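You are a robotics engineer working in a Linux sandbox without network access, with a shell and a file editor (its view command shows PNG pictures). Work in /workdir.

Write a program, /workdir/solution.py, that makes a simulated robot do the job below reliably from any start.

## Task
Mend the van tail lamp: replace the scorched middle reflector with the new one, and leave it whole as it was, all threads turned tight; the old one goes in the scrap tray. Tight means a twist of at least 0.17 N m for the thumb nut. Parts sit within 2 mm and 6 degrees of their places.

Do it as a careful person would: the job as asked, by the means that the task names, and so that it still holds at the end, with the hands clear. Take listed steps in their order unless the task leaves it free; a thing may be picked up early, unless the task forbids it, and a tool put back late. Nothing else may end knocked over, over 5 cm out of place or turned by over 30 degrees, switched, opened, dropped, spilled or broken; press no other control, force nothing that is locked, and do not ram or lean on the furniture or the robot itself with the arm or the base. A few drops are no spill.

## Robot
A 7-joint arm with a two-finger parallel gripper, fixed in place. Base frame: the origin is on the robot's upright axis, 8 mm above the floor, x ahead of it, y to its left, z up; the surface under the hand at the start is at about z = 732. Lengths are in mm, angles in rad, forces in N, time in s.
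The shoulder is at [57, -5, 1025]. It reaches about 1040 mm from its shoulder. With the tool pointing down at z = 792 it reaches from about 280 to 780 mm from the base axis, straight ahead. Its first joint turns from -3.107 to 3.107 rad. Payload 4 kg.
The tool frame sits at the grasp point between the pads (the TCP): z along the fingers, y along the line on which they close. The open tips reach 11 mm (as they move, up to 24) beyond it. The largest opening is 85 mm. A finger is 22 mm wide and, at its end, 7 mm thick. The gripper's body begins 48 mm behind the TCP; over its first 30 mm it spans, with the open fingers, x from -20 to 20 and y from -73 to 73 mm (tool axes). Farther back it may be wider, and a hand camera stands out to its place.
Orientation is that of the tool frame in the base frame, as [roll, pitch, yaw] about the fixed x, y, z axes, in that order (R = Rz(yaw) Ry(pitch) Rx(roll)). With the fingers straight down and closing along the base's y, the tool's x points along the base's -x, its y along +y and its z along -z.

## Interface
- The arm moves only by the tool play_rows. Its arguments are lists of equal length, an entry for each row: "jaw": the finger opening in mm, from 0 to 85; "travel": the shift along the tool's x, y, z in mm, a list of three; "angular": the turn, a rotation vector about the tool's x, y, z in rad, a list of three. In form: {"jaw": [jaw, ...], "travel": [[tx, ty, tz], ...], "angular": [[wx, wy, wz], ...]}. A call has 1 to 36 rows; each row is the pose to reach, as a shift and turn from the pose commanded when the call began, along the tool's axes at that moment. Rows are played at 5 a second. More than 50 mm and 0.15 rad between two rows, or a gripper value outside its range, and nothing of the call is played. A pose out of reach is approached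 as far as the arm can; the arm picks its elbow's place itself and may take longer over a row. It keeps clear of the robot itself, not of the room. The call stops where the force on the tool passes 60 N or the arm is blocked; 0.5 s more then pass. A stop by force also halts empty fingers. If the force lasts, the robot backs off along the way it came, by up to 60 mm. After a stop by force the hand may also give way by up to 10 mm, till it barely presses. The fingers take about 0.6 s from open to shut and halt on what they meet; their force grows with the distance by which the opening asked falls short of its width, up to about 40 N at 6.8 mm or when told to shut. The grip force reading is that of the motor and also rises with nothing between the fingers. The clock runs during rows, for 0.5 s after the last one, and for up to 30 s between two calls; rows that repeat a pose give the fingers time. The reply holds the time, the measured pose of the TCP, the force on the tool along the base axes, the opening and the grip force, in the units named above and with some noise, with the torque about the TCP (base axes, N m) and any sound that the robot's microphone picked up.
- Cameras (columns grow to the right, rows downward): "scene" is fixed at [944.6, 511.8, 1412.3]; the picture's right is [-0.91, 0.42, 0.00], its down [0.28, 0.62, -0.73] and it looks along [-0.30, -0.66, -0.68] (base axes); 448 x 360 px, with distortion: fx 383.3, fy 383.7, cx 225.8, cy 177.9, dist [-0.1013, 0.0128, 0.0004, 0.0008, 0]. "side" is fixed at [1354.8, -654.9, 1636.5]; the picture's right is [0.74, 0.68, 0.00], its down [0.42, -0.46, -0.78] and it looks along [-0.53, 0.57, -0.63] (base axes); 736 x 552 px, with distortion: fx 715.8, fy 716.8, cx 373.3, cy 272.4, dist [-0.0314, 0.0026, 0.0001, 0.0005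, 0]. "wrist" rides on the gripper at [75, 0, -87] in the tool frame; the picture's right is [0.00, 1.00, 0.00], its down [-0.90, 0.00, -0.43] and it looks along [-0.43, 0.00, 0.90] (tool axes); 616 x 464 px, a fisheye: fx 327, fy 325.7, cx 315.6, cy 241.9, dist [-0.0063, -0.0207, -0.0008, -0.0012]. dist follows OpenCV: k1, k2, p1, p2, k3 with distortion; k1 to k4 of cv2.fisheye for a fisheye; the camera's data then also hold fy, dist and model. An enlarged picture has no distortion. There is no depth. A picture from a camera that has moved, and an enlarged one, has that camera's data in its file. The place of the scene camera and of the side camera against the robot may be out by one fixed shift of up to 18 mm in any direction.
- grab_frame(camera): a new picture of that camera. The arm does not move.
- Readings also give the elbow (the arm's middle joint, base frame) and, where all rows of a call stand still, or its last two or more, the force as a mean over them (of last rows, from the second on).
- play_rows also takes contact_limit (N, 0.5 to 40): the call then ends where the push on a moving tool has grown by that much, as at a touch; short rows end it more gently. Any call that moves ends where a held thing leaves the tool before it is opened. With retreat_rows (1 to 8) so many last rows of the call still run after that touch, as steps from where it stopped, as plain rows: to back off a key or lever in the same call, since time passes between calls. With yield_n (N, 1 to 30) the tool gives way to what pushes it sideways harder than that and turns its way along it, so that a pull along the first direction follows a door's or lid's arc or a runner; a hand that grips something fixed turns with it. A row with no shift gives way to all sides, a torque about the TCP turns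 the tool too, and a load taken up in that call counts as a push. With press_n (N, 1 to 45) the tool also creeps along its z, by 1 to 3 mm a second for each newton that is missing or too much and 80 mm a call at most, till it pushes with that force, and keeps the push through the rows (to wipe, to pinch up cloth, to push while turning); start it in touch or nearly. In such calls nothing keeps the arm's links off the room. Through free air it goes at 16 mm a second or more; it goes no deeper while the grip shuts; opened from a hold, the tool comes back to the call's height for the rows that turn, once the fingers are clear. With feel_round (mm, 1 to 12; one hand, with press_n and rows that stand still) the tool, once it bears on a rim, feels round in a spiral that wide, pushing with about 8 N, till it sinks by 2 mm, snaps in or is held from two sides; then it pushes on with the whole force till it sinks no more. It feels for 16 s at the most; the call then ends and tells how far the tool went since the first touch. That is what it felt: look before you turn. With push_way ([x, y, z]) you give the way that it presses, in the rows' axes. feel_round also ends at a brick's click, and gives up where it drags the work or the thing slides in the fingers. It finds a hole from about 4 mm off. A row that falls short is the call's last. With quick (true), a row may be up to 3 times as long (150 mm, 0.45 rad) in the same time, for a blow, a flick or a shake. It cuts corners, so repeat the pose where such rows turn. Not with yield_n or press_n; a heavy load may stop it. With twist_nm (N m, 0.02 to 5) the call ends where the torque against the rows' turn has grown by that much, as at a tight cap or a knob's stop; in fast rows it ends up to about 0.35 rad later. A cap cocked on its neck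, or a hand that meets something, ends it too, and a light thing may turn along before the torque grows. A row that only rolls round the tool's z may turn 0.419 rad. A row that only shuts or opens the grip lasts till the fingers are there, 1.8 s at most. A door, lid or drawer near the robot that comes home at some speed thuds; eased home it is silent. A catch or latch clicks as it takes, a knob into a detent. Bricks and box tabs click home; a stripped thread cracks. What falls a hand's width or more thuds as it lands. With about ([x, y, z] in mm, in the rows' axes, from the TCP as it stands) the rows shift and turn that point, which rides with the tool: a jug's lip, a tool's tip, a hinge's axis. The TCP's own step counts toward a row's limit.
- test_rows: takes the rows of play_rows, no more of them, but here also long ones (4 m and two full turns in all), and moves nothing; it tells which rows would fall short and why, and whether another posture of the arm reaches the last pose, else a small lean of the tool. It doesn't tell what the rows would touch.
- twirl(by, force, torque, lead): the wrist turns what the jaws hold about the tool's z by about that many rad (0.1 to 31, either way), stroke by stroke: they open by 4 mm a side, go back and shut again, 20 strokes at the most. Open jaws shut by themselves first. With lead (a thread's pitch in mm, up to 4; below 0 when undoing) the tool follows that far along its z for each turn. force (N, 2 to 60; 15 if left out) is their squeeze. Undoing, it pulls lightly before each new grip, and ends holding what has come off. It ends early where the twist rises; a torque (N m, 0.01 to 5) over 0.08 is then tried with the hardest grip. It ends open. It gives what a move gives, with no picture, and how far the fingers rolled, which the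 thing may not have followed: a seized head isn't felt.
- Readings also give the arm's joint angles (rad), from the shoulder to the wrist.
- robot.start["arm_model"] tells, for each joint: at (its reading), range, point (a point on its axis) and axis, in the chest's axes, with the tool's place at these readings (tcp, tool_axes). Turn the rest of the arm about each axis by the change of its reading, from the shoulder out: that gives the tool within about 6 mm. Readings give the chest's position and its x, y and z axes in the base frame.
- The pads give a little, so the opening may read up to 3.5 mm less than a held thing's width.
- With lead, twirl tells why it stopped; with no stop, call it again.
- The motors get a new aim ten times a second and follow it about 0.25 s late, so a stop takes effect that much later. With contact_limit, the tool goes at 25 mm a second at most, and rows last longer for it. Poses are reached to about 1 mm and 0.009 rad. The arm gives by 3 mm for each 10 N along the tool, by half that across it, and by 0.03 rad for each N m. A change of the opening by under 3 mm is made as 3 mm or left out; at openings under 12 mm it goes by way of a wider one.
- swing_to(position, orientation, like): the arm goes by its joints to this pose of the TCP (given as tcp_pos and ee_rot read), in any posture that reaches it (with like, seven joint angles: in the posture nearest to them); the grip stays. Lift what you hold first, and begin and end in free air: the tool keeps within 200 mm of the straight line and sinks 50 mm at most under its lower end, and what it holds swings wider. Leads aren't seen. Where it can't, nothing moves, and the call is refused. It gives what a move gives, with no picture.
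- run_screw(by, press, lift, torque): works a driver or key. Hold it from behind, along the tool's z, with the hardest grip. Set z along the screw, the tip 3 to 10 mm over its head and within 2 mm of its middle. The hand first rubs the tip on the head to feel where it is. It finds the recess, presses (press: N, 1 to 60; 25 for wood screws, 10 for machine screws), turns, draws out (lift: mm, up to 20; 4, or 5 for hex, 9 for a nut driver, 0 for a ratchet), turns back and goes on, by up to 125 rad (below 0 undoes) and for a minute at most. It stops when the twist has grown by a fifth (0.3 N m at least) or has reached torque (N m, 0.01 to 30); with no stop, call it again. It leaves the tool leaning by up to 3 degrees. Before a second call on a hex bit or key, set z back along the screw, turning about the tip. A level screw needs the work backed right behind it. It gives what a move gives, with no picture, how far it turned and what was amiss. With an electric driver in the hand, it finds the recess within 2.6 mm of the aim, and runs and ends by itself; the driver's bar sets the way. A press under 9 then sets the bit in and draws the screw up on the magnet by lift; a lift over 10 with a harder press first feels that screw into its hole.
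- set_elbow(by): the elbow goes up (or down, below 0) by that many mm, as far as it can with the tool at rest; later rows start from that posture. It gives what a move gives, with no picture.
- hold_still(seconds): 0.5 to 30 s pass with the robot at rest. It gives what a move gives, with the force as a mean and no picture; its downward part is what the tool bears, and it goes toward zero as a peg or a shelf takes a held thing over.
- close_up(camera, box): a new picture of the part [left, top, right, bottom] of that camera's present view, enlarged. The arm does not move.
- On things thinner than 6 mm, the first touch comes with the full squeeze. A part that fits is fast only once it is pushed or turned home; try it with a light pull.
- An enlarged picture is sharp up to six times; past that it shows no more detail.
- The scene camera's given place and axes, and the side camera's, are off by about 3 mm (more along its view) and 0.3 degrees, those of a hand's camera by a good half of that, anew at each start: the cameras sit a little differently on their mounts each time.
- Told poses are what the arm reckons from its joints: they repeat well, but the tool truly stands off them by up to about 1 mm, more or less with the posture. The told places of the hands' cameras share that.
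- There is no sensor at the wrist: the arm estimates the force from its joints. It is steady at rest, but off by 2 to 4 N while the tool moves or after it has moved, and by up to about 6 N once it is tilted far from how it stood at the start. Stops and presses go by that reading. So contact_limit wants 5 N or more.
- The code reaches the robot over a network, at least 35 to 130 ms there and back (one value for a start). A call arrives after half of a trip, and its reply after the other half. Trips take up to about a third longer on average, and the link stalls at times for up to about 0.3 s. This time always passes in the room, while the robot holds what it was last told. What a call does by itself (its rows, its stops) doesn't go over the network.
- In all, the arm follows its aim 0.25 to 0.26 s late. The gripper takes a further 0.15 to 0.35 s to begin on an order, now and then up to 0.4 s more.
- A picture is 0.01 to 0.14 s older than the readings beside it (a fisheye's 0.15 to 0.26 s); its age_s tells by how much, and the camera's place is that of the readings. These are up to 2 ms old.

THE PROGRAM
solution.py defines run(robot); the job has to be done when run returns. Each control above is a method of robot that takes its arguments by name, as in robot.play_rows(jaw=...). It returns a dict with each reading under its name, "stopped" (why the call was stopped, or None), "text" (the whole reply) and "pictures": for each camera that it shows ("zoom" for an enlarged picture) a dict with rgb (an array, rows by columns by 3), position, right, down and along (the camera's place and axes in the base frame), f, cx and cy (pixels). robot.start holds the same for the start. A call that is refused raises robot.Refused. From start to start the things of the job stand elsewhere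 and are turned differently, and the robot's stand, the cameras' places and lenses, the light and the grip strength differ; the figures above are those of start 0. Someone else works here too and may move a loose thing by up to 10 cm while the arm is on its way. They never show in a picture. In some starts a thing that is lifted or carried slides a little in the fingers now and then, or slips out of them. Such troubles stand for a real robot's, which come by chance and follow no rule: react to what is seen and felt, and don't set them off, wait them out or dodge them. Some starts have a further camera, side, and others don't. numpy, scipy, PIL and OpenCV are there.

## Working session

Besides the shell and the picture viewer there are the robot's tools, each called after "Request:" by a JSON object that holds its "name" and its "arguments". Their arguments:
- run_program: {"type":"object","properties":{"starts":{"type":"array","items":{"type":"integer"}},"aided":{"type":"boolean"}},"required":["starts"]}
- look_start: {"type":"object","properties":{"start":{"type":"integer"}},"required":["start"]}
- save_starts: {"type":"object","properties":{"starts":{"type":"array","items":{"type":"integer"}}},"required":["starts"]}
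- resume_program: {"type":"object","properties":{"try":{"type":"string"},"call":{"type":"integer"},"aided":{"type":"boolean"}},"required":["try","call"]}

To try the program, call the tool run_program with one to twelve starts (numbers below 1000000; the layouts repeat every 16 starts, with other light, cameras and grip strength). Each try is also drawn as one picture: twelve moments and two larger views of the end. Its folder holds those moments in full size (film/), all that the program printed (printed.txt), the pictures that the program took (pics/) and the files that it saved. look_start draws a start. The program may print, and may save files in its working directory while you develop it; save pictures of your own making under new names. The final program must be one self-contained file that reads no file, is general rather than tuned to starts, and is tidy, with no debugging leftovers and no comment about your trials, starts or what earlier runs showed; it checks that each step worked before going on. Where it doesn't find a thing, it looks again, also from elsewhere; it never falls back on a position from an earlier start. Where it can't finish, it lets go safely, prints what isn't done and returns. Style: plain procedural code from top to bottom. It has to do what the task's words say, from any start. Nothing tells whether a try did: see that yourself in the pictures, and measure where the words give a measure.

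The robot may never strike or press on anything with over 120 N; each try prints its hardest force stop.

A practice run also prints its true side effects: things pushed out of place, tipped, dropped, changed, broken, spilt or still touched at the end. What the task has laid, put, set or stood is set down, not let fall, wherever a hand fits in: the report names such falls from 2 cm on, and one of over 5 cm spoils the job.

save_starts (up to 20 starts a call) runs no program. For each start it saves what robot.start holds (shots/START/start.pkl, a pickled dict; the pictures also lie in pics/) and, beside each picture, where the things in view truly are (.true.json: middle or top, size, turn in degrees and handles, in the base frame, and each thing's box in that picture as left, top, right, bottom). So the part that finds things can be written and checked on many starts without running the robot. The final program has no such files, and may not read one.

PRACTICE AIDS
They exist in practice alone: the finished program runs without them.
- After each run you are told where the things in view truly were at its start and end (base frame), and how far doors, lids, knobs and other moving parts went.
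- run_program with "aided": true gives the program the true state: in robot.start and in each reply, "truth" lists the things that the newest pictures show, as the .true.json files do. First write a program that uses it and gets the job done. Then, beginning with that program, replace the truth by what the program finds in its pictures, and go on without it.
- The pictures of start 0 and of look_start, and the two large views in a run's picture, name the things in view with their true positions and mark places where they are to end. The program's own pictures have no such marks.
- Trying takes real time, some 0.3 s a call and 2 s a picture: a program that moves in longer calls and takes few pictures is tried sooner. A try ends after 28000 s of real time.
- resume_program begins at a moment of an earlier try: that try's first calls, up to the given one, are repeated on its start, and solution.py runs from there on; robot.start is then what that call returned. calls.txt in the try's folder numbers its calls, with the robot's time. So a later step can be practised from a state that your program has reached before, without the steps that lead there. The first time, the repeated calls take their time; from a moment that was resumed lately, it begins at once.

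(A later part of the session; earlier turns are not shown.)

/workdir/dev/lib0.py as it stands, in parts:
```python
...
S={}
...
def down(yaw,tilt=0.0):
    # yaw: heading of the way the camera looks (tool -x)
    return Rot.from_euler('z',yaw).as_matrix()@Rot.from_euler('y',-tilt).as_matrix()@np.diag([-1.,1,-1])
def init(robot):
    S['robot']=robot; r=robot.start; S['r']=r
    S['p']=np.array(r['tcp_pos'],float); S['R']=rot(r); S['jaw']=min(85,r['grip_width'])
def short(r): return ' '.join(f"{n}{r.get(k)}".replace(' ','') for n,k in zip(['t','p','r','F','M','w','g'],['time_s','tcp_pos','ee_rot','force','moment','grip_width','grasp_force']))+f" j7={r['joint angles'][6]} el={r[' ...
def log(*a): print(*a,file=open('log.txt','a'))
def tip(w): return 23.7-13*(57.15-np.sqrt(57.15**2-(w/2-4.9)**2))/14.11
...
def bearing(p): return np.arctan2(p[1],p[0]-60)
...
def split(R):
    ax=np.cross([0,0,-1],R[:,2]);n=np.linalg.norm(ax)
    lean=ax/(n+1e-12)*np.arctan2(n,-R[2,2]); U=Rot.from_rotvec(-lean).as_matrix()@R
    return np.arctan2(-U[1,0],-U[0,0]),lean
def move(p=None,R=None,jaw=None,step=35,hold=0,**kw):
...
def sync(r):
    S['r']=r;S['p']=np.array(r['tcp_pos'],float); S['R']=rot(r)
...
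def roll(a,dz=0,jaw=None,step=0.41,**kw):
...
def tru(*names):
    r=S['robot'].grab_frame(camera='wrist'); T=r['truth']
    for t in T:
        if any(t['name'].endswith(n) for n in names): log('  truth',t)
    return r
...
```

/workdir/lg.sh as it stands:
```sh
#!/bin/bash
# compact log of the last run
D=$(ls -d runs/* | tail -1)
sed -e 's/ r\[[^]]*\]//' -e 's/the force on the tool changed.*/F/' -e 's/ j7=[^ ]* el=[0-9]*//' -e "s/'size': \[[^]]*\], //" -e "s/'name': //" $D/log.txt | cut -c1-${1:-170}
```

View /workdir/pics/m.png

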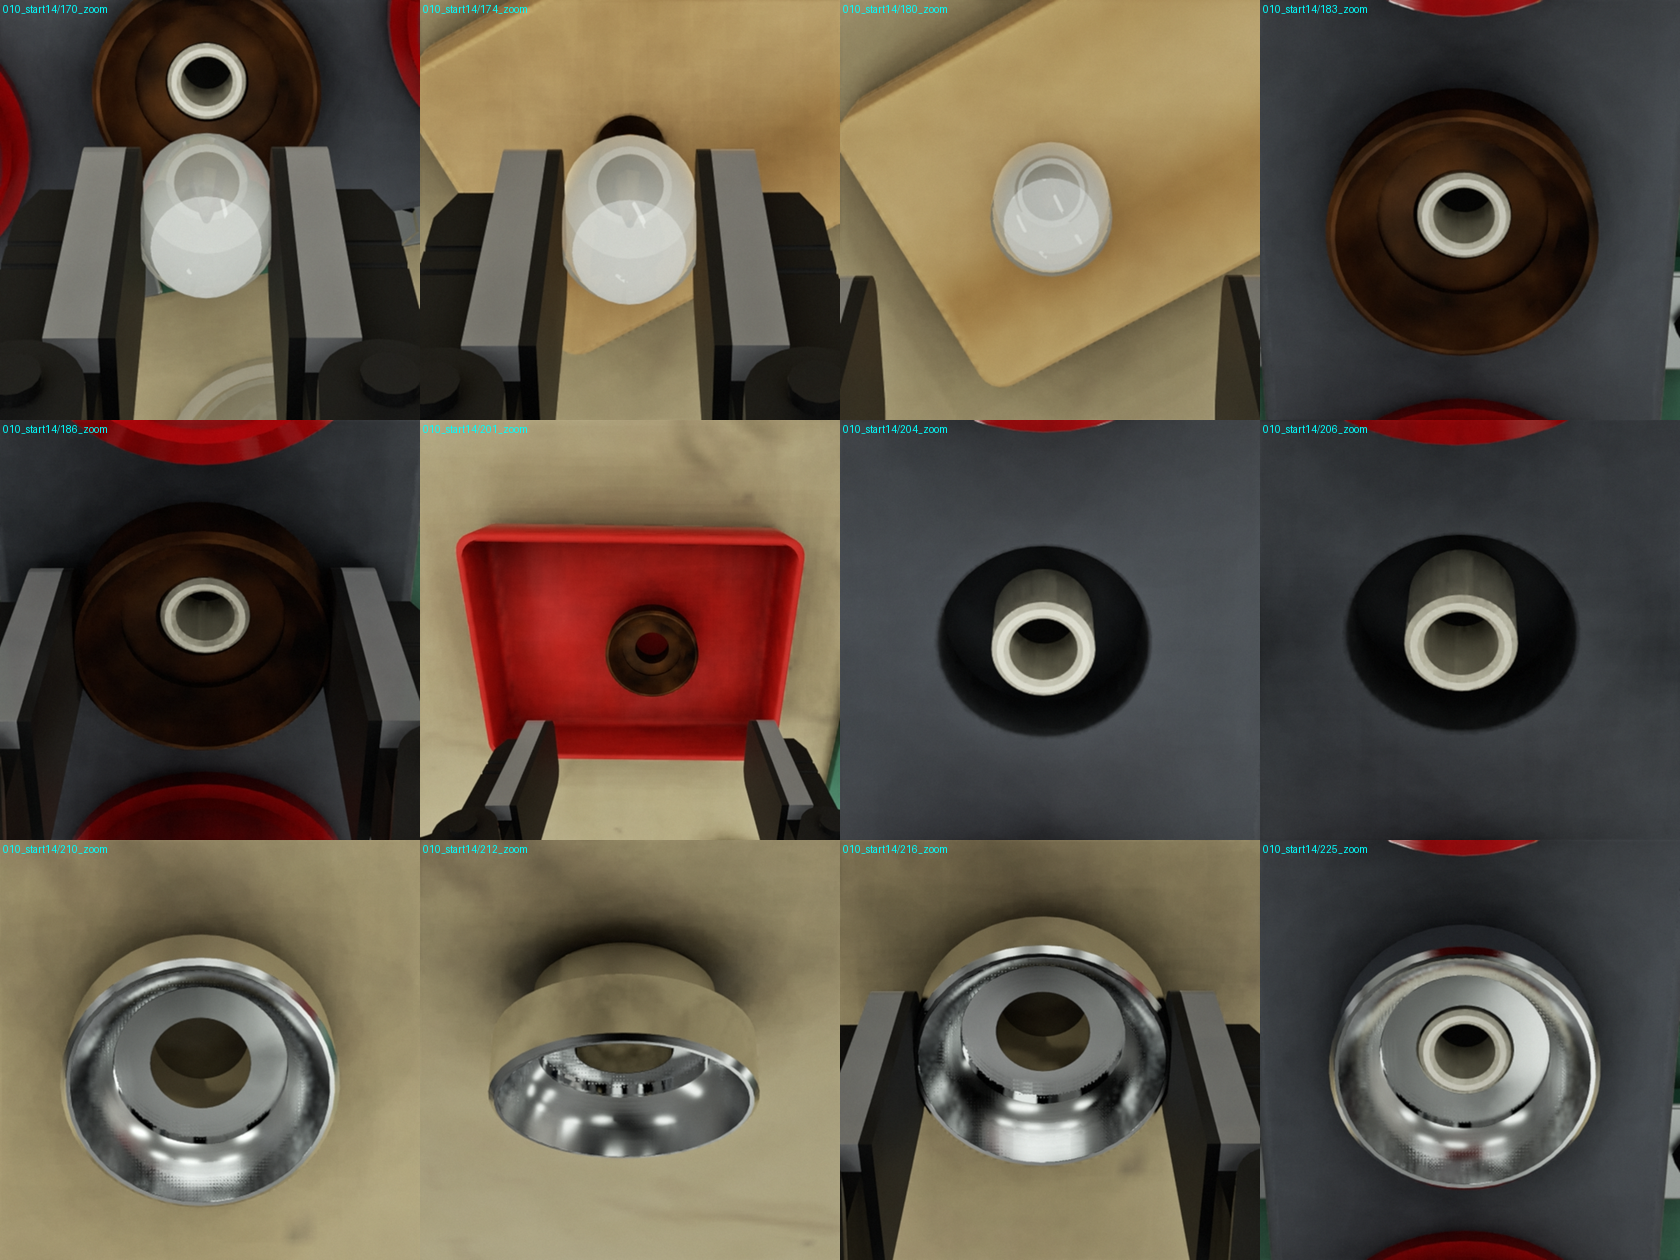

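```bash
cd /workdir; tail -2 runs/010_start14/calls.txt; cat > dev/e1.py <<'E'
def txt(r): log('   TEXT',[l for l in r['text'].split('\n') if l.split(':')[0] not in ('time_s','tcp_pos','ee_rot','force','moment','grip_width','grasp_force','joint angles','elbow','chest position','chest axes',"joints allow a turn about the tool's z of")], [k for k in r if 'sound' in k or 'hear' in k])
def run(robot):
    init(robot)
    T=748.5; c=np.array([671,-136,0.]); hole=np.array([728,-362,0.])
    hb=bearing(hole)+np.pi
    R=down(hb,-0.2); off=-R[:,2]*(tip(17)-5)
    move(hole+off+[0,0,T+100],R,jaw=35);move(hole+off+[0,0,T+31.5],step=15);move(jaw=0);move(hole+off+[0,0,T+100],step=15)
    R=down(bearing(c)+np.pi,-0.2); off=-R[:,2]*(tip(17)-5)
    move(c+off+[0,0,T+100],R);move(c+off+[0,0,T+64]); tru('bulb');txt(move(c+off+[0,0,T+40],step=2,contact_limit=6)); tru('bulb')
    for k in range(12):
        r=move(S['p']-[0,0,2],step=1,hold=2);txt(r)
        if r['force'][2]>36: break
    tru('bulb');sync(r); move(S['p']+[0,0,2*k+2]); sync(S['r'])
    move(jaw=35);move(c+[0,0,T+110],step=15);tru('bulb')
    D=down(np.radians(-90.6))
    for q,w,zg,zs,nm,j in (([570,-50],25,12,33,'hood',20),([570,-130],47,10,32,'lens',0),([480,-101],58,1.5,35,'bezel',0)):
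        move(q+[T+120],D,jaw=w+18);move(q+[T+zg+tip(w)],step=20);move(jaw=j);move(q+[T+125]);move(c+[0,0,T+125])
        move(c+[0,0,T+zs+zg+tip(w)+35]);txt(move(c+[0,0,T+zs+zg+tip(w)-8],step=3,contact_limit=8));tru(nm)
        move(jaw=w+16);move(c+[0,0,T+120],step=20);tru(nm)
    for i,n in enumerate(([672.3,-14],[669.8,-258])):
        q=[581,30+50*i]
        move(q+[T+120],down(np.pi),jaw=40);move(q+[T+26]);move(jaw=0);move(q+[T+120]);move(n+[T+120],down(bearing(n)+np.pi+2.4))
        move(n+[T+88]);txt(move(n+[T+66],step=2,contact_limit=6));tru('nut')
        if i==0:
            for k in range(4):
                r=robot.twirl(by=25,force=30,lead=1.0,torque=0.25); sync(r); log(short(r)); txt(r); tru('nut')
                if r['stopped']: break
        else:
            for k in range(12):
                r=roll(-4.8,dz=-4.8/6.283,twist_nm=0.25); txt(r); tru('nut')
                if r['stopped']: break
                move(jaw=33);roll(4.8);move(jaw=0)
        move(jaw=40);move(n+[T+120])
E
cat dev/lib0.py dev/e1.py > solution.py
```

```text
188 369.7 s close_up
189 369.8 s grab_frame
```

Request:
{"name": "resume_program", "arguments": {"try": "010_start14", "call": 189, "aided": true}}

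```text
start 14: the program ran to its end; ended at 773 s after 127 calls; force stops 0; side effects: none; picture: runs/011_start14/film.png
truly, at the start (base frame, mm): reflector middle [544.0, -253.0, 759.0], turned -9.0 degrees; amber bulb hood middle [671.0, -136.0, 795.0], turned -91.0 degrees; lamp lens middle [672.0, -76.0, 797.0], turned -91.0 degrees; lamp lens middle [671.0, -136.0, 797.0], turned -91.0 degrees; lamp lens middle [670.0, -196.0, 797.0], turned -91.0 degrees; lamp bezel middle [671.0, -136.0, 788.0], turned -91.0 degrees; thumb nut middle [672.0, -14.0, 800.0], turned -91.0 degrees; thumb nut middle [670.0, -258.0, 800.0], turned -91.0 degrees; scorched middle reflector middle [671.0, -136.0, 781.0], turned -91.0 degrees; lamp scrap top [724.0, 133.0, 752.0], turned -91.0 degrees
truly, at the end (base frame, mm): reflector middle [671.0, -136.0, 781.0], turned -9.0 degrees; amber bulb hood middle [671.0, -135.0, 795.0], turned -91.0 degrees; lamp lens middle [672.0, -76.0, 797.0], turned -91.0 degrees; lamp lens middle [671.0, -135.0, 797.0], turned -91.0 degrees; lamp lens middle [670.0, -196.0, 797.0], turned -91.0 degrees; lamp bezel middle [671.0, -136.0, 788.0], turned -91.0 degrees; bulb middle [671.0, -136.0, 790.0], turned -94.0 degrees; thumb nut middle [672.0, -14.0, 800.0], turned -99.0 degrees; thumb nut middle [670.0, -258.0, 800.0], turned -22.0 degrees; scorched middle reflector middle [724.0, 125.0, 763.0], turned 179.0 degrees; lamp scrap top [724.0, 133.0, 752.0], turned -91.0 degrees; bulb holder middle [727.0, -387.0, 756.0], turned -90.0 degrees; leaflet middle [970.0, -116.0, 881.0], turned -78.0 degrees; scrap tray middle [724.0, 133.0, 763.0], turned -91.0 degrees
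```

```bash
cd /workdir; ./lg.sh 260 | grep -v 'g0\.[0-9] $' | grep -v "TEXT \['mean force[^']*'\] \[\]" | grep -v 'TEXT \[\]' | grep -v "TEXT.*stopped in row [0-9]*: F" | grep -vE '8[67][38]\.5\] t' | awk '!s[$0]++' | sed -e "s/, 'foot_top_z.*//" 
```

```text
move [ 724.8 -360.2  798.2] t376.5 p[723.5,-360.0,798.7] F[-0.7,0.0,2.6] M[0.01,0.12,-0.01] w16.6 g45.9 
move [ 724.8 -360.2  866.7] t378.1 p[723.6,-359.9,866.4] F[0.5,1.0,1.0] M[0.01,0.18,-0.13] w16.6 g46.1 
move [ 667.4 -135.2  866.7] t380.1 p[666.6,-134.5,867.0] F[0.5,-1.1,0.4] M[0.24,0.14,0.0] w16.6 g45.5 
move [ 667.4 -135.2  830.7] t381.1 p[666.7,-135.5,830.0] F[-0.3,0.4,2.8] M[0.04,0.07,-0.04] w16.6 g46.0 
  truth {'bulb', 'centre': [672.0, -137.0, 802.0], 'yaw': -93.0, 'tilt': 3
move [ 667.4 -135.2  806.7] t383.6 p[666.5,-135.4,818.0] F[-1.6,0.0,2.9] M[0.09,0.0,0.03] w16.6 g46.0 stopped in row 10: F
  truth {'bulb', 'centre': [671.0, -137.0, 791.0], 'yaw': -93.0, 'tilt': 3
move [ 667.4 -135.2  816. ] t385.1 p[666.6,-135.3,817.9] F[-2.2,0.2,5.3] M[0.1,0.03,0.03] w16.6 g46.1 
move [ 667.4 -135.2  814. ] t386.5 p[666.6,-135.3,817.8] F[-3.6,0.5,8.3] M[0.09,0.04,0.02] w16.6 g46.0 
move [ 667.4 -135.2  812. ] t387.9 p[666.7,-135.3,817.7] F[-5.1,0.7,11.3] M[0.1,0.06,0.03] w16.6 g45.7 
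move [ 667.4 -135.2  810. ] t389.3 p[666.6,-135.3,817.7] F[-6.2,1.0,14.3] M[0.1,0.12,0.03] w16.6 g45.8 
move [ 667.4 -135.2  808. ] t390.7 p[666.6,-135.3,817.6] F[-7.5,1.2,17.3] M[0.09,0.14,0.03] w16.6 g46.2 
move [ 667.4 -135.2  806. ] t392.1 p[666.5,-135.3,817.7] F[-8.9,1.4,20.0] M[0.11,0.13,0.02] w16.6 g46.1 
move [ 667.4 -135.2  804. ] t393.4 p[666.7,-135.3,817.6] F[-9.6,1.8,22.9] M[0.07,0.18,0.01] w16.6 g46.0 
move [ 667.4 -135.2  802. ] t394.8 p[667.0,-135.4,817.4] F[-11.0,2.1,25.6] M[0.07,0.14,0.0] w16.6 g45.8 
move [ 667.4 -135.2  800. ] t396.2 p[667.2,-135.4,817.1] F[-10.7,1.5,27.1] M[0.06,0.07,0.0] w16.6 g45.9 
move [ 667.4 -135.2  798. ] t397.6 p[667.3,-135.3,817.0] F[-11.7,1.8,29.9] M[0.06,0.08,-0.01] w16.6 g45.7 
move [ 667.4 -135.2  796. ] t398.9 p[667.4,-135.2,816.9] F[-13.0,1.9,32.7] M[0.08,0.06,0.01] w16.6 g45.7 
move [ 667.4 -135.2  794. ] t400.3 p[667.6,-135.1,816.3] F[-14.2,2.4,35.2] M[0.06,0.05,0.0] w16.6 g46.4 
  truth {'bulb', 'centre': [672.0, -136.0, 790.0], 'yaw': -93.0, 'tilt': 6
move [ 667.6 -135.1  840.3] t401.2 p[667.5,-135.4,817.7] F[-0.4,-0.2,0.8] M[-0.01,-0.08,-0.12] w16.6 g46.0 
  truth {'bulb', 'centre': [671.0, -136.0, 790.0], 'yaw': -96.0, 'tilt': 0
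move [570.  -50.  783.7] t410.0 p[569.2,-49.9,783.1] F[1.2,-0.6,2.3] M[0.24,0.16,0.03] w24.3 g18.6 
move [ 671.  -136.   851.7] t414.2 p[671.2,-135.5,850.8] F[0.3,0.2,2.7] M[0.05,0.06,-0.07] w24.3 g18.9 
move [ 671.  -136.   808.7] t417.9 p[671.4,-135.1,815.9] F[-1.0,0.2,0.7] M[0.0,-0.04,0.07] w24.3 g19.2 stopped in row 15: F
  truth {'amber bulb hood', 'centre': [671.0, -135.0, 795.0], 'yaw': -91.0, 'tilt': 0
  truth {'amber bulb hood', 'centre': [671.0, -135.0, 795.0], 'yaw': -91.0, 'tilt': 0
move [ 570.  -130.   779.3] t425.9 p[569.6,-129.4,780.7] F[0.7,0.9,-0.1] M[-0.11,0.11,-0.12] w46.4 g46.3 
move [ 671.  -136.   846.3] t430.1 p[670.8,-135.3,846.1] F[-1.0,-0.1,0.2] M[0.07,-0.11,-0.04] w46.4 g45.8 
move [ 671.  -136.   803.3] t433.7 p[671.6,-134.9,812.6] F[0.3,0.0,2.1] M[0.13,0.09,-0.07] w46.4 g46.0 stopped in row 15: F
  truth {'lamp lens', 'centre': [672.0, -76.0, 797.0], 'yaw': -91.0, 'tilt': 0
  truth {'lamp lens', 'centre': [672.0, -136.0, 797.0], 'yaw': -91.0, 'tilt': 0
  truth {'lamp lens', 'centre': [670.0, -196.0, 797.0], 'yaw': -91.0, 'tilt': 0
  truth {'lamp lens', 'centre': [671.0, -135.0, 797.0], 'yaw': -91.0, 'tilt': 0
move [ 480.  -101.   768.8] t442.3 p[480.2,-100.8,769.8] F[0.5,-0.6,1.7] M[0.15,0.11,-0.1] w57.6 g45.8 
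move [ 671.  -136.   838.8] t447.5 p[671.2,-135.1,841.6] F[-1.1,1.2,0.7] M[-0.13,-0.04,-0.05] w57.6 g45.1 
move [ 671.  -136.   795.8] t451.1 p[670.8,-135.2,804.7] F[-0.2,-0.2,3.2] M[0.04,0.11,0.01] w57.6 g45.7 stopped in row 15: F
  truth {'lamp bezel', 'centre': [671.0, -136.0, 788.0], 'yaw': -91.0, 'tilt': 0
move [581.   30.  774.5] t459.6 p[580.5,30.2,774.1] F[-0.4,0.7,1.9] M[-0.12,0.02,-0.02] w23.7 g45.9 
move [672.3 -14.  836.5] t465.8 p[672.5,-13.2,836.6] F[-0.5,0.8,2.0] M[-0.19,0.0,-0.11] w23.7 g46.3 
move [672.3 -14.  814.5] t468.4 p[672.2,-13.7,824.4] F[-0.2,0.6,2.5] M[-0.04,-0.06,0.09] w23.7 g45.6 stopped in row 10: F
  truth {'thumb nut', 'centre': [672.0, -14.0, 806.0], 'yaw': -94.0, 'tilt': 0
  truth {'thumb nut', 'centre': [581.0, 80.0, 755.0], 'yaw': 149.0, 'tilt': 0
   TEXT ['mean force: [1.35, 0.26, 0.55]', 'fingers rolled: 17.977', 'strokes: 6'] []
  truth {'thumb nut', 'centre': [672.0, -14.0, 803.0], 'yaw': -42.0, 'tilt': 0
   TEXT ['mean force: [-0.12, 1.08, 3.07]', 'fingers rolled: 15.882', 'strokes: 6'] []
  truth {'thumb nut', 'centre': [672.0, -14.0, 800.0], 'yaw': 130.0, 'tilt': 0
t642.4 p[672.2,-13.9,817.8] F[0.7,-0.7,1.2] M[0.14,0.13,-0.05] w35.2 g0.0 the twist at the wrist rose to the torque asked for
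   TEXT ['mean force: [0.81, -0.34, 1.3]', 'fingers rolled: 3.805', 'strokes: 4', 'stopped: the twist at the wrist rose to the torque asked for'] []
  truth {'thumb nut', 'centre': [672.0, -14.0, 800.0], 'yaw': -99.0, 'tilt': 0
move [581.   80.  774.5] t650.0 p[581.0,80.4,773.9] F[1.0,0.2,1.8] M[-0.03,0.17,-0.03] w24.0 g45.6 
move [ 669.8 -258.   836.5] t655.7 p[671.2,-256.9,836.1] F[1.3,-0.3,0.5] M[0.13,0.22,-0.04] w24.0 g46.0 
move [ 669.8 -258.   814.5] t657.8 p[670.2,-257.3,828.7] F[-0.1,-0.7,0.6] M[0.2,0.14,-0.01] w24.0 g45.7 stopped in row 7: F
  truth {'thumb nut', 'centre': [671.0, -258.0, 811.0], 'yaw': -96.0, 'tilt': 1
roll -4.8 t662.8 p[669.9,-258.2,828.2] F[-3.1,-3.1,1.6] M[0.19,0.25,-0.05] w24.0 g46.1 
  truth {'thumb nut', 'centre': [670.0, -258.0, 810.0], 'yaw': -11.0, 'tilt': 1
move [ 669.8 -258.   827.9] t670.1 p[669.9,-258.2,828.8] F[-2.9,-0.1,0.9] M[0.0,0.06,-0.09] w23.7 g46.0 
roll -4.8 t677.2 p[670.2,-257.9,827.7] F[-3.4,0.2,2.0] M[-0.07,0.11,-0.04] w23.7 g45.3 
  truth {'thumb nut', 'centre': [670.0, -258.0, 805.0], 'yaw': 72.0, 'tilt': 0
move [ 669.8 -258.   827.2] t684.4 p[670.0,-258.1,827.5] F[-1.4,0.5,1.3] M[0.01,0.25,-0.06] w23.0 g45.4 
roll -4.8 t690.0 p[669.8,-258.0,826.7] F[-3.9,1.1,0.1] M[0.0,0.24,0.01] w23.0 g46.2 
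  truth {'thumb nut', 'centre': [670.0, -258.0, 804.0], 'yaw': 156.0, 'tilt': 0
move [ 669.8 -258.   826.4] t697.7 p[670.1,-258.4,826.6] F[-1.9,-0.3,1.4] M[0.09,0.37,-0.11] w23.7 g45.9 
roll -4.8 t704.7 p[670.1,-257.9,825.5] F[-3.0,-0.8,1.0] M[0.19,0.29,-0.03] w23.0 g46.0 
  truth {'thumb nut', 'centre': [670.0, -258.0, 803.0], 'yaw': -118.0, 'tilt': 0
move [ 669.8 -258.   825.6] t712.5 p[670.0,-258.5,825.6] F[-0.5,0.5,2.1] M[0.04,0.49,0.0] w23.7 g45.9 
roll -4.8 t717.3 p[669.9,-257.8,824.8] F[-2.6,-0.5,1.6] M[0.03,0.16,-0.04] w23.7 g45.9 
  truth {'thumb nut', 'centre': [670.0, -258.0, 803.0], 'yaw': -31.0, 'tilt': 0
move [ 669.8 -258.   824.9] t724.9 p[669.5,-257.8,824.5] F[-1.5,-0.2,1.9] M[0.07,0.32,0.03] w24.0 g45.9 
roll -4.8 t729.7 p[669.6,-258.2,823.8] F[-4.7,1.0,1.4] M[0.0,0.02,-0.03] w24.0 g46.0 
  truth {'thumb nut', 'centre': [670.0, -258.0, 802.0], 'yaw': 54.0, 'tilt': 0
move [ 669.8 -258.   824.1] t737.5 p[670.1,-258.2,824.9] F[-0.3,-1.3,1.1] M[0.18,0.56,-0.2] w24.0 g45.5 
roll -4.8 t745.9 p[669.8,-258.0,824.0] F[-2.8,0.4,1.3] M[-0.03,0.2,-0.02] w24.0 g45.6 
  truth {'thumb nut', 'centre': [670.0, -258.0, 801.0], 'yaw': 138.0, 'tilt': 0
move [ 669.8 -258.   823.4] t753.2 p[669.7,-258.0,823.3] F[-1.7,-0.7,0.9] M[0.05,0.42,0.04] w23.7 g46.2 
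roll -4.8 t758.1 p[669.7,-258.0,822.4] F[-3.5,0.4,1.9] M[0.06,0.23,-0.03] w23.7 g45.8 
  truth {'thumb nut', 'centre': [670.0, -258.0, 800.0], 'yaw': -137.0, 'tilt': 0
move [ 669.8 -258.   822.6] t765.6 p[670.0,-258.2,823.3] F[-3.6,0.7,3.6] M[-0.07,0.13,-0.1] w23.0 g45.6 
roll -4.8 t771.0 p[669.9,-257.6,822.2] F[0.8,0.9,1.4] M[0.1,0.2,-0.2] w23.0 g46.3 stopped in row 12: the torque grew by the amount asked; the commanded pose is now the meas
   TEXT ['stopped in row 12: the torque grew by the amount asked; the commanded pose is now the measured one'] []
  truth {'thumb nut', 'centre': [670.0, -258.0, 800.0], 'yaw': -22.0, 'tilt': 0
```

```bash
cd /workdir; head -1 dev/e1.py | sed "s/'chest axes',/'chest axes','mean force',/" >> dev/lib0.py; cat > dev/e1.py <<'E'
def run(robot):
    init(robot)
    T=748.5; c=np.array([671,-136,0.])
    move(c+[0,0,T+100],down(bearing(c)+np.pi),jaw=30)
    move(c+[0,0,T+43.5+tip(17)],step=10); move(jaw=0,hold=2)
    def pull():
        z0=S['r']['tcp_pos'][2]
        for k in range(15):
            r=move(S['p']+[0,0,2],step=1,hold=1);txt(r)
            if r['tcp_pos'][2]>z0+4: break
        tru('bulb')
    pull()
    move(c+[0,0,T+58+tip(17)],step=4)
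    txt(move(c+[0,0,T+35+tip(17)],step=2,contact_limit=6)); tru('bulb')
    pull()
    txt(move(c+[0,0,T+35+tip(17)],step=2,contact_limit=6))
    p=S['p'].copy()
    for k in range(8):
        r=move(S['p']-[0,0,2],step=1,hold=1);txt(r)
    move(p);tru('bulb')
    pull()
    txt(move(c+[0,0,T+35+tip(17)],step=2,contact_limit=6))
    txt(move(hold=12,press_n=20));txt(move(hold=2));tru('bulb')
    pull()
E
cat dev/lib0.py dev/e1.py > solution.py
```

```text
(no output)
```

Request:
{"name": "resume_program", "arguments": {"try": "006_start14", "call": 115, "aided": true}}

```text
start 14: the program ran to its end; ended at 387 s after 85 calls; force stops 0; side effects: van bulb1 is still touched; picture: runs/012_start14/film.png
truly, at the start (base frame, mm): reflector middle [544.0, -253.0, 759.0], turned -9.0 degrees; amber bulb hood middle [671.0, -136.0, 795.0], turned -91.0 degrees; lamp lens middle [672.0, -76.0, 797.0], turned -91.0 degrees; lamp lens middle [671.0, -136.0, 797.0], turned -91.0 degrees; lamp lens middle [670.0, -196.0, 797.0], turned -91.0 degrees; lamp bezel middle [671.0, -136.0, 788.0], turned -91.0 degrees; thumb nut middle [672.0, -14.0, 800.0], turned -91.0 degrees; thumb nut middle [670.0, -258.0, 800.0], turned -91.0 degrees; scorched middle reflector middle [671.0, -136.0, 781.0], turned -91.0 degrees; lamp scrap top [724.0, 133.0, 752.0], turned -91.0 degrees
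truly, at the end (base frame, mm): reflector middle [544.0, -253.0, 759.0], turned -9.0 degrees; amber bulb hood middle [570.0, -50.0, 762.0], turned -91.0 degrees; lamp lens middle [672.0, -76.0, 797.0], turned -91.0 degrees; lamp lens middle [570.0, -130.0, 765.0], turned -91.0 degrees; lamp lens middle [670.0, -196.0, 797.0], turned -91.0 degrees; lamp bezel middle [480.0, -101.0, 753.0], turned -91.0 degrees; bulb middle [671.0, -136.0, 789.0], turned -93.0 degrees; thumb nut middle [581.0, 30.0, 755.0], turned 128.0 degrees; thumb nut middle [581.0, 80.0, 755.0], turned 149.0 degrees; scorched middle reflector middle [671.0, -136.0, 781.0], turned -91.0 degrees; lamp scrap top [724.0, 133.0, 752.0], turned -91.0 degrees; bulb holder middle [728.0, -387.0, 756.0], turned -91.0 degrees; scrap tray middle [724.0, 133.0, 763.0], turned -91.0 degrees; leaflet middle [970.0, -116.0, 881.0], turned -78.0 degrees
```

```bash
cd /workdir; ./lg.sh 260 | grep -v 'TEXT \[\]' | grep -v "TEXT.*stopped in row [0-9]*: F" | sed -e 's/ M\[[^]]*\]//' -e 's/ w16.*g4[0-9.]*//' -e 's/move \[ 671. *-136. *//' -e 's/ t[0-9.]* / /'
```

```text
848.5] p[670.6,-136.4,848.8] F[0.5,0.4,-0.5] w29.4 g0.0 
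815.6] p[671.1,-136.5,815.2] F[-0.2,0.7,2.6] w29.4 g0.0 
815.6] p[671.2,-136.1,815.5] F[0.0,2.6,3.8] 
817.6] p[671.2,-136.1,815.5] F[1.3,2.8,1.5] 
819.6] p[671.2,-136.1,815.5] F[2.5,2.6,-1.7] 
821.6] p[671.2,-136.1,815.5] F[3.7,2.5,-4.6] 
823.6] p[671.2,-136.1,815.5] F[5.2,2.4,-7.5] 
825.6] p[671.2,-136.1,815.5] F[5.9,1.7,-10.2] 
827.6] p[671.2,-136.1,815.5] F[7.2,1.9,-13.4] 
829.6] p[671.2,-136.2,815.6] F[8.1,1.3,-15.9] 
831.6] p[671.2,-136.2,815.6] F[9.5,0.8,-18.7] 
833.6] p[671.3,-136.2,815.6] F[10.4,0.8,-19.2] 
835.6] p[671.3,-136.2,815.6] F[11.6,0.5,-19.4] 
837.6] p[671.3,-136.2,815.6] F[13.0,0.0,-19.7] 
839.6] p[671.3,-136.2,815.6] F[14.3,-0.3,-20.3] 
841.6] p[671.4,-136.2,815.7] F[15.6,-0.4,-20.4] 
843.6] p[671.3,-136.2,815.7] F[16.6,-0.8,-21.0] 
845.6] p[671.3,-136.2,815.7] F[17.9,-0.9,-21.6] 
  truth {'bulb', 'centre': [671.0, -136.0, 789.0], 'yaw': -92.0, 'tilt': 0, 'foot_top_z': [774.0, 805.0]}
830.1] p[671.2,-136.2,815.7] F[9.2,1.0,-17.0] 
807.1] p[671.0,-136.1,815.7] F[0.5,1.7,2.5] stopped in row 10: F
  truth {'bulb', 'centre': [671.0, -136.0, 789.0], 'yaw': -91.0, 'tilt': 0, 'foot_top_z': [774.0, 805.0]}
817.7] p[671.0,-136.1,815.7] F[2.0,2.0,-1.2] 
819.7] p[671.0,-136.1,815.7] F[3.3,1.9,-4.1] 
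821.7] p[671.0,-136.1,815.7] F[4.4,1.7,-6.9] 
823.7] p[671.0,-136.1,815.7] F[5.5,1.5,-9.8] 
825.7] p[671.0,-136.1,815.7] F[6.6,1.3,-12.5] 
827.7] p[671.0,-136.1,815.7] F[7.6,1.1,-15.7] 
829.7] p[671.0,-136.1,815.7] F[9.0,0.8,-18.2] 
831.7] p[671.0,-136.1,815.7] F[10.1,0.7,-18.8] 
833.7] p[671.1,-136.1,815.7] F[11.7,0.4,-19.5] 
835.7] p[671.1,-136.1,815.7] F[12.7,0.0,-19.7] 
837.7] p[671.1,-136.2,815.7] F[14.0,-0.1,-20.2] 
839.7] p[671.3,-136.0,815.9] F[15.2,-0.5,-20.2] 
841.7] p[671.3,-136.0,815.9] F[16.4,-0.7,-20.8] 
843.7] p[671.3,-136.0,815.9] F[17.6,-1.0,-21.3] 
845.7] p[671.2,-136.0,815.9] F[18.6,-1.2,-21.6] 
  truth {'bulb', 'centre': [671.0, -136.0, 789.0], 'yaw': -93.0, 'tilt': 0, 'foot_top_z': [774.0, 805.0]}
807.1] p[670.9,-135.9,815.9] F[0.3,1.5,2.1] stopped in row 19: F
813.9] p[670.6,-136.1,815.8] F[-0.2,2.8,5.1] 
811.9] p[670.6,-136.1,815.8] F[-1.8,3.0,7.8] 
809.9] p[670.6,-136.1,815.7] F[-3.0,3.3,10.5] 
807.9] p[670.6,-136.1,815.7] F[-4.0,3.7,13.6] 
805.9] p[670.6,-136.1,815.7] F[-5.2,3.9,16.6] 
803.9] p[670.6,-136.1,815.7] F[-6.6,4.3,19.4] 
801.9] p[670.5,-136.1,815.7] F[-7.7,4.6,22.3] 
799.9] p[670.5,-136.1,815.6] F[-8.8,4.9,25.0] 
815.9] p[670.5,-136.1,815.6] F[0.6,3.1,2.0] 
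  truth {'bulb', 'centre': [671.0, -136.0, 789.0], 'yaw': -93.0, 'tilt': 0, 'foot_top_z': [774.0, 805.0]}
817.9] p[670.5,-136.1,815.6] F[1.8,2.5,-0.9] 
819.9] p[670.6,-136.1,815.6] F[3.1,2.6,-3.8] 
821.9] p[670.6,-136.1,815.6] F[4.0,2.4,-6.8] 
823.9] p[670.6,-136.1,815.6] F[5.3,2.4,-9.7] 
825.9] p[670.6,-136.1,815.7] F[6.5,2.0,-12.5] 
827.9] p[670.6,-136.1,815.7] F[7.7,1.8,-15.4] 
829.9] p[670.6,-136.1,815.7] F[9.0,1.5,-18.4] 
831.9] p[670.6,-136.1,815.7] F[10.2,1.3,-19.1] 
833.9] p[670.7,-136.2,815.7] F[11.4,0.7,-20.5] 
835.9] p[670.7,-136.2,815.7] F[12.6,0.5,-20.3] 
837.9] p[670.7,-136.2,815.8] F[13.4,0.3,-20.3] 
839.9] p[670.8,-136.2,815.8] F[14.7,0.1,-20.7] 
841.9] p[670.7,-136.2,815.9] F[16.1,-0.3,-21.1] 
843.9] p[670.7,-136.2,815.9] F[17.0,-0.5,-21.5] 
845.9] p[670.7,-136.2,815.9] F[18.4,-0.7,-22.0] 
  truth {'bulb', 'centre': [671.0, -136.0, 789.0], 'yaw': -93.0, 'tilt': 0, 'foot_top_z': [774.0, 805.0]}
807.1] p[670.4,-136.1,815.9] F[0.3,2.1,2.0] stopped in row 18: F
815.9] p[670.4,-136.1,815.8] F[-7.2,4.0,20.6] 
move [ 670.4 -136.1  815.8] p[670.4,-136.1,815.8] F[-6.8,3.9,20.6] 
  truth {'bulb', 'centre': [671.0, -136.0, 789.0], 'yaw': -93.0, 'tilt': 0, 'foot_top_z': [774.0, 805.0]}
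move [ 670.4 -136.1  817.8] p[670.4,-136.1,815.8] F[-5.8,3.9,17.7] 
move [ 670.4 -136.1  819.8] p[670.4,-136.1,815.8] F[-4.7,3.5,14.8] 
move [ 670.4 -136.1  821.8] p[670.4,-136.1,815.8] F[-3.6,3.2,11.8] 
move [ 670.4 -136.1  823.8] p[670.4,-136.1,815.8] F[-2.3,3.1,8.8] 
move [ 670.4 -136.1  825.8] p[670.4,-136.1,815.8] F[-1.4,2.6,6.1] 
move [ 670.4 -136.1  827.8] p[670.4,-136.1,815.8] F[-0.1,3.0,3.6] 
move [ 670.4 -136.1  829.8] p[670.4,-136.1,815.8] F[1.2,2.7,0.3] 
move [ 670.4 -136.1  831.8] p[670.4,-136.1,815.8] F[2.4,2.5,-2.4] 
move [ 670.4 -136.1  833.8] p[670.4,-136.1,815.8] F[3.4,2.1,-5.4] 
move [ 670.4 -136.1  835.8] p[670.4,-136.1,815.8] F[4.8,2.0,-8.3] 
move [ 670.4 -136.1  837.8] p[670.4,-136.1,815.8] F[5.7,1.9,-11.0] 
move [ 670.4 -136.1  839.8] p[670.4,-136.1,815.8] F[6.9,1.6,-14.0] 
move [ 670.4 -136.1  841.8] p[670.4,-136.1,815.8] F[8.0,1.5,-16.6] 
move [ 670.4 -136.1  843.8] p[670.4,-136.1,815.8] F[9.4,1.2,-18.8] 
move [ 670.4 -136.1  845.8] p[670.5,-136.1,815.8] F[10.5,0.9,-19.4] 
  truth {'bulb', 'centre': [671.0, -136.0, 789.0], 'yaw': -93.0, 'tilt': 0, 'foot_top_z': [774.0, 805.0]}
```

```bash
cd /workdir; cat > dev/e1.py <<'E'
def run(robot):
    init(robot)
    T=748.5; c=np.array([671,-136,0.])
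    move(c+[0,0,T+100],down(bearing(c)+np.pi),jaw=30)
    move(c+[0,0,T+43.5+tip(17)],step=10); move(jaw=0,hold=2)
    def pull(d=1.5,lim=30,far=4):
        z0=S['r']['tcp_pos'][2]
        for k in range(16):
            F=np.array(S['r']['force'])
            r=move(S['p']+[0.3*F[0]+0.15*d,0.4*F[1],d],step=3,hold=1);txt(r)
            if abs(r['tcp_pos'][2]-z0)>far or abs(r['force'][2])>lim: break
        tru('bulb')
    pull()
    move(c+[0,0,T+58+tip(17)],step=4)
    txt(move(c+[0,0,T+35+tip(17)],step=2,contact_limit=6)); tru('bulb')
    pull()
    move(c+[0,0,T+49+tip(17)],step=4)
    txt(move(c+[0,0,T+35+tip(17)],step=2,contact_limit=6))
    p=S['p'].copy()
    pull(-1.5,22)
    move(p);tru('bulb')
    pull()
E
cat dev/lib0.py dev/e1.py > solution.py
```

```text
(no output)
```

Request:
{"name": "resume_program", "arguments": {"try": "006_start14", "call": 115, "aided": true}}

```text
start 14: the program ran to its end; ended at 355 s after 73 calls; force stops 0; side effects: van bulb1 is still touched; picture: runs/013_start14/film.png
truly, at the start (base frame, mm): reflector middle [544.0, -253.0, 759.0], turned -9.0 degrees; amber bulb hood middle [671.0, -136.0, 795.0], turned -91.0 degrees; lamp lens middle [672.0, -76.0, 797.0], turned -91.0 degrees; lamp lens middle [671.0, -136.0, 797.0], turned -91.0 degrees; lamp lens middle [670.0, -196.0, 797.0], turned -91.0 degrees; lamp bezel middle [671.0, -136.0, 788.0], turned -91.0 degrees; thumb nut middle [672.0, -14.0, 800.0], turned -91.0 degrees; thumb nut middle [670.0, -258.0, 800.0], turned -91.0 degrees; scorched middle reflector middle [671.0, -136.0, 781.0], turned -91.0 degrees; lamp scrap top [724.0, 133.0, 752.0], turned -91.0 degrees
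truly, at the end (base frame, mm): reflector middle [544.0, -253.0, 759.0], turned -9.0 degrees; amber bulb hood middle [570.0, -50.0, 762.0], turned -91.0 degrees; lamp lens middle [672.0, -76.0, 797.0], turned -91.0 degrees; lamp lens middle [570.0, -130.0, 765.0], turned -91.0 degrees; lamp lens middle [670.0, -196.0, 797.0], turned -91.0 degrees; lamp bezel middle [480.0, -101.0, 753.0], turned -91.0 degrees; bulb middle [671.0, -136.0, 789.0], turned -94.0 degrees; thumb nut middle [581.0, 30.0, 755.0], turned 128.0 degrees; thumb nut middle [581.0, 80.0, 755.0], turned 149.0 degrees; scorched middle reflector middle [671.0, -136.0, 781.0], turned -91.0 degrees; lamp scrap top [724.0, 133.0, 752.0], turned -91.0 degrees; bulb holder middle [728.0, -387.0, 756.0], turned -91.0 degrees; scrap tray middle [724.0, 133.0, 763.0], turned -91.0 degrees; leaflet middle [970.0, -116.0, 881.0], turned -78.0 degrees
```

```bash
cd /workdir; ./lg.sh 260 | grep -v 'TEXT \[\]' | grep -v "TEXT.*stopped in row [0-9]*: F" | sed -e 's/ M\[[^]]*\]//' -e 's/ w16.*g4[0-9.]*//' -e 's/move \[ *//' -e 's/ t[0-9.]* / /' -e "s/, 'foot_top_z.*//" -e 's/  */ /g'
```

```text
671. -136. 848.5] p[670.6,-136.4,848.8] F[0.5,0.4,-0.5] w29.4 g0.0 
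671. -136. 815.6] p[671.1,-136.5,815.2] F[-0.2,0.7,2.6] w29.4 g0.0 
671. -136. 815.6] p[671.2,-136.1,815.5] F[-0.1,3.0,4.0] 
671.2 -134.8 817.1] p[671.1,-136.1,815.5] F[2.7,1.4,2.1] 
672.2 -134.2 818.6] p[671.2,-136.0,815.5] F[0.4,-0.6,-0.8] 
672.6 -134.5 820.1] p[671.3,-136.0,815.5] F[0.5,-1.8,-5.4] 
673. -135.2 821.6] p[671.3,-136.0,815.5] F[-1.9,-1.5,-7.8] 
672.6 -135.8 823.1] p[671.3,-136.1,815.5] F[-1.3,0.1,-11.4] 
672.4 -135.8 824.6] p[671.3,-136.1,815.5] F[-1.2,0.7,-12.5] 
672.3 -135.5 826.1] p[671.4,-136.1,815.5] F[0.7,0.6,-14.3] 
672.7 -135.2 827.6] p[671.4,-136.1,815.5] F[2.2,0.3,-14.5] 
673.6 -135.1 829.1] p[671.4,-136.1,815.6] F[2.8,-1.0,-14.9] 
674.7 -135.5 830.6] p[671.6,-136.1,815.6] F[-1.2,-0.9,-13.5] 
674.6 -135.9 832.1] p[671.6,-136.2,815.5] F[0.4,0.1,-13.6] 
674.9 -135.8 833.6] p[671.6,-136.2,815.5] F[2.1,0.3,-13.9] 
675.8 -135.7 835.1] p[671.8,-136.2,815.6] F[2.8,-0.8,-14.5] 
676.8 -136. 836.6] p[671.9,-136.2,815.6] F[1.6,-1.1,-14.6] 
677.5 -136.5 838.1] p[672.0,-136.2,815.6] F[1.2,-0.8,-13.9] 
678.1 -136.8 839.6] p[672.2,-136.3,815.5] F[-1.3,-0.9,-12.9] 
 truth {'bulb', 'centre': [671.0, -136.0, 789.0], 'yaw': -92.0, 'tilt': 0
671. -136. 830.1] p[671.6,-136.2,815.6] F[7.3,-1.5,-16.5] 
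671. -136. 807.1] p[671.5,-136.2,815.6] F[0.7,2.3,1.5] stopped in row 11: F
 truth {'bulb', 'centre': [671.0, -136.0, 789.0], 'yaw': -91.0, 'tilt': 0
671.4 -135.1 817.1] p[671.4,-136.1,815.6] F[2.8,1.4,-0.6] 
672.5 -134.5 818.6] p[671.5,-136.1,815.6] F[0.6,-0.5,-4.7] 
672.9 -134.7 820.1] p[671.5,-136.1,815.6] F[-0.4,-1.8,-8.2] 
673. -135.4 821.6] p[671.6,-136.1,815.6] F[-1.5,0.2,-11.2] 
672.8 -135.4 823.1] p[671.6,-136.2,815.6] F[-1.5,1.1,-12.7] 
672.6 -134.9 824.6] p[671.5,-136.1,815.6] F[2.1,-0.1,-16.1] 
673.4 -135. 826.1] p[671.6,-136.2,815.6] F[0.9,0.2,-15.5] 
673.9 -134.9 827.6] p[671.7,-136.1,815.6] F[1.7,-1.0,-16.2] 
674.6 -135.3 829.1] p[671.8,-136.2,815.6] F[0.2,-1.7,-15.9] 
674.9 -136. 830.6] p[671.9,-136.2,815.6] F[-0.3,0.2,-16.2] 
675.1 -135.9 832.1] p[671.9,-136.3,815.6] F[0.8,1.0,-15.9] 
675.5 -135.5 833.6] p[672.0,-136.2,815.6] F[1.6,-0.2,-16.5] 
676.2 -135.6 835.1] p[672.1,-136.3,815.6] F[0.5,-0.6,-16.1] 
676.6 -135.8 836.6] p[672.1,-136.3,815.5] F[1.5,-1.6,-16.3] 
677.3 -136.4 838.1] p[672.2,-136.3,815.5] F[0.4,-1.2,-15.9] 
677.6 -136.9 839.6] p[672.3,-136.4,815.5] F[1.9,-0.9,-16.3] 
 truth {'bulb', 'centre': [671.0, -136.0, 789.0], 'yaw': -94.0, 'tilt': 0
671. -136. 821.1] p[671.7,-136.2,815.6] F[2.9,-0.6,-12.3] 
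671. -136. 807.1] p[671.7,-136.2,815.6] F[0.0,2.2,1.5] stopped in row 7: F
670.8 -135.1 814.1] p[671.7,-136.2,815.6] F[1.5,2.1,2.1] 
671. -134.3 812.6] p[671.6,-136.2,815.6] F[1.4,1.1,4.3] 
671.2 -133.8 811.1] p[671.6,-136.1,815.6] F[0.5,0.2,5.9] 
671.1 -133.8 809.6] p[671.6,-136.1,815.6] F[-1.0,0.5,8.9] 
670.6 -133.6 808.1] p[671.6,-136.1,815.6] F[-1.3,0.6,10.2] 
670. -133.3 806.6] p[671.5,-136.1,815.6] F[-1.2,0.1,12.6] 
669.4 -133.3 805.1] p[671.4,-136.1,815.6] F[-0.5,0.8,15.2] 
669. -133. 803.6] p[671.4,-136.1,815.6] F[-1.4,0.0,16.5] 
668.4 -133. 802.1] p[671.4,-136.1,815.6] F[-1.5,1.0,17.6] 
667.7 -132.6 800.6] p[671.3,-136.1,815.6] F[-0.8,1.0,20.0] 
667.2 -132.2 799.1] p[671.3,-135.8,815.5] F[-0.7,-0.4,22.3] 
 truth {'bulb', 'centre': [671.0, -136.0, 789.0], 'yaw': -95.0, 'tilt': 0
671. -136. 815.6] p[671.6,-136.0,815.5] F[1.8,2.7,2.4] 
 truth {'bulb', 'centre': [671.0, -136.0, 789.0], 'yaw': -95.0, 'tilt': 0
671.8 -134.9 817.1] p[671.7,-136.0,815.5] F[1.4,1.4,1.2] 
672.4 -134.4 818.6] p[671.8,-135.9,815.5] F[-0.5,-0.4,-2.8] 
672.5 -134.5 820.1] p[671.8,-135.9,815.5] F[-1.4,-1.9,-5.7] 
672.3 -135.3 821.6] p[671.8,-136.0,815.5] F[0.3,-1.4,-9.3] 
672.6 -135.8 823.1] p[671.8,-136.0,815.5] F[1.5,-0.6,-10.9] 
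673.3 -136.1 824.6] p[671.7,-136.3,815.6] F[0.7,1.8,-13.8] 
673.7 -135.4 826.1] p[671.8,-136.3,815.6] F[0.4,1.0,-13.7] 
674.1 -135. 827.6] p[671.9,-136.3,815.7] F[0.9,-0.7,-14.0] 
674.6 -135.2 829.1] p[671.9,-136.3,815.7] F[-0.8,-1.3,-13.7] 
674.5 -135.8 830.6] p[672.0,-136.3,815.7] F[1.1,-1.0,-14.0] 
675.1 -136.2 832.1] p[672.0,-136.3,815.7] F[1.6,-1.1,-14.4] 
675.8 -136.6 833.6] p[672.1,-136.4,815.7] F[1.1,-0.8,-14.6] 
676.4 -136.9 835.1] p[672.2,-136.4,815.6] F[0.7,0.4,-13.7] 
676.8 -136.8 836.6] p[672.5,-136.3,815.5] F[2.0,0.6,-13.9] 
677.6 -136.5 838.1] p[672.6,-136.3,815.5] F[0.1,0.2,-12.6] 
677.9 -136.4 839.6] p[672.7,-136.4,815.4] F[0.9,-0.6,-12.8] 
 truth {'bulb', 'centre': [671.0, -136.0, 789.0], 'yaw': -94.0, 'tilt': 0
```

```bash
cd /workdir; cat > dev/e1.py <<'E'
def run(robot):
    init(robot)
    T=748.5; c=np.array([671,-136,0.])
    move(c+[0,0,T+100],down(bearing(c)+np.pi),jaw=30)
    move(c+[0,0,T+43.5+tip(17)],step=10); move(jaw=0,hold=2)
    log(S['r']['joint angles'])
    z0=S['r']['tcp_pos'][2]
    move(S['p']+[1.2,0,8],step=2)
    for a in (0.3,-0.6,0.6,0.6,0.6,0.6,-3,-1):
        r=roll(a);txt(r);tru('bulb')
        if r['tcp_pos'][2]>z0+5: break
    else:
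        move(S['p']-[1.2,0,16],step=2)
        for a in (0.5,0.5,0.5,0.5):
            r=roll(a);txt(r);tru('bulb')
            r=move(S['p']+[0,0,18],step=4);txt(r)
            if r['tcp_pos'][2]>z0+5: break
            move(S['p']-[0,0,18],step=4)
E
cat dev/lib0.py dev/e1.py > solution.py; cat > lg2.sh <<'E'
./lg.sh 260 | grep -v 'TEXT \[\]' | grep -v "TEXT.*stopped in row [0-9]*: F" | sed  -e 's/ w16.*g4[0-9.]*//' -e 's/move \[ *//' -e 's/ t[0-9.]* / /' -e "s/, 'foot_top_z.*//" -e 's/  */ /g'
E
chmod +x lg2.sh
```

```text
(no output)
```

Request:
{"name": "resume_program", "arguments": {"try": "006_start14", "call": 115, "aided": true}}

```text
start 14: the program ran to its end; ended at 300 s after 18 calls; force stops 0; side effects: van bulb1 is still touched; picture: runs/014_start14/film.png
truly, at the start (base frame, mm): reflector middle [544.0, -253.0, 759.0], turned -9.0 degrees; amber bulb hood middle [671.0, -136.0, 795.0], turned -91.0 degrees; lamp lens middle [672.0, -76.0, 797.0], turned -91.0 degrees; lamp lens middle [671.0, -136.0, 797.0], turned -91.0 degrees; lamp lens middle [670.0, -196.0, 797.0], turned -91.0 degrees; lamp bezel middle [671.0, -136.0, 788.0], turned -91.0 degrees; thumb nut middle [672.0, -14.0, 800.0], turned -91.0 degrees; thumb nut middle [670.0, -258.0, 800.0], turned -91.0 degrees; scorched middle reflector middle [671.0, -136.0, 781.0], turned -91.0 degrees; lamp scrap top [724.0, 133.0, 752.0], turned -91.0 degrees
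truly, at the end (base frame, mm): reflector middle [544.0, -253.0, 759.0], turned -9.0 degrees; amber bulb hood middle [570.0, -50.0, 762.0], turned -91.0 degrees; lamp lens middle [672.0, -76.0, 797.0], turned -91.0 degrees; lamp lens middle [570.0, -130.0, 765.0], turned -91.0 degrees; lamp lens middle [670.0, -196.0, 797.0], turned -91.0 degrees; lamp bezel middle [480.0, -101.0, 753.0], turned -91.0 degrees; bulb middle [671.0, -136.0, 789.0], turned -63.0 degrees; thumb nut middle [581.0, 30.0, 755.0], turned 128.0 degrees; thumb nut middle [581.0, 80.0, 755.0], turned 149.0 degrees; scorched middle reflector middle [671.0, -136.0, 781.0], turned -91.0 degrees; lamp scrap top [724.0, 133.0, 752.0], turned -91.0 degrees; bulb holder middle [728.0, -387.0, 756.0], turned -91.0 degrees; scrap tray middle [724.0, 133.0, 763.0], turned -91.0 degrees; leaflet middle [970.0, -116.0, 881.0], turned -78.0 degrees
```

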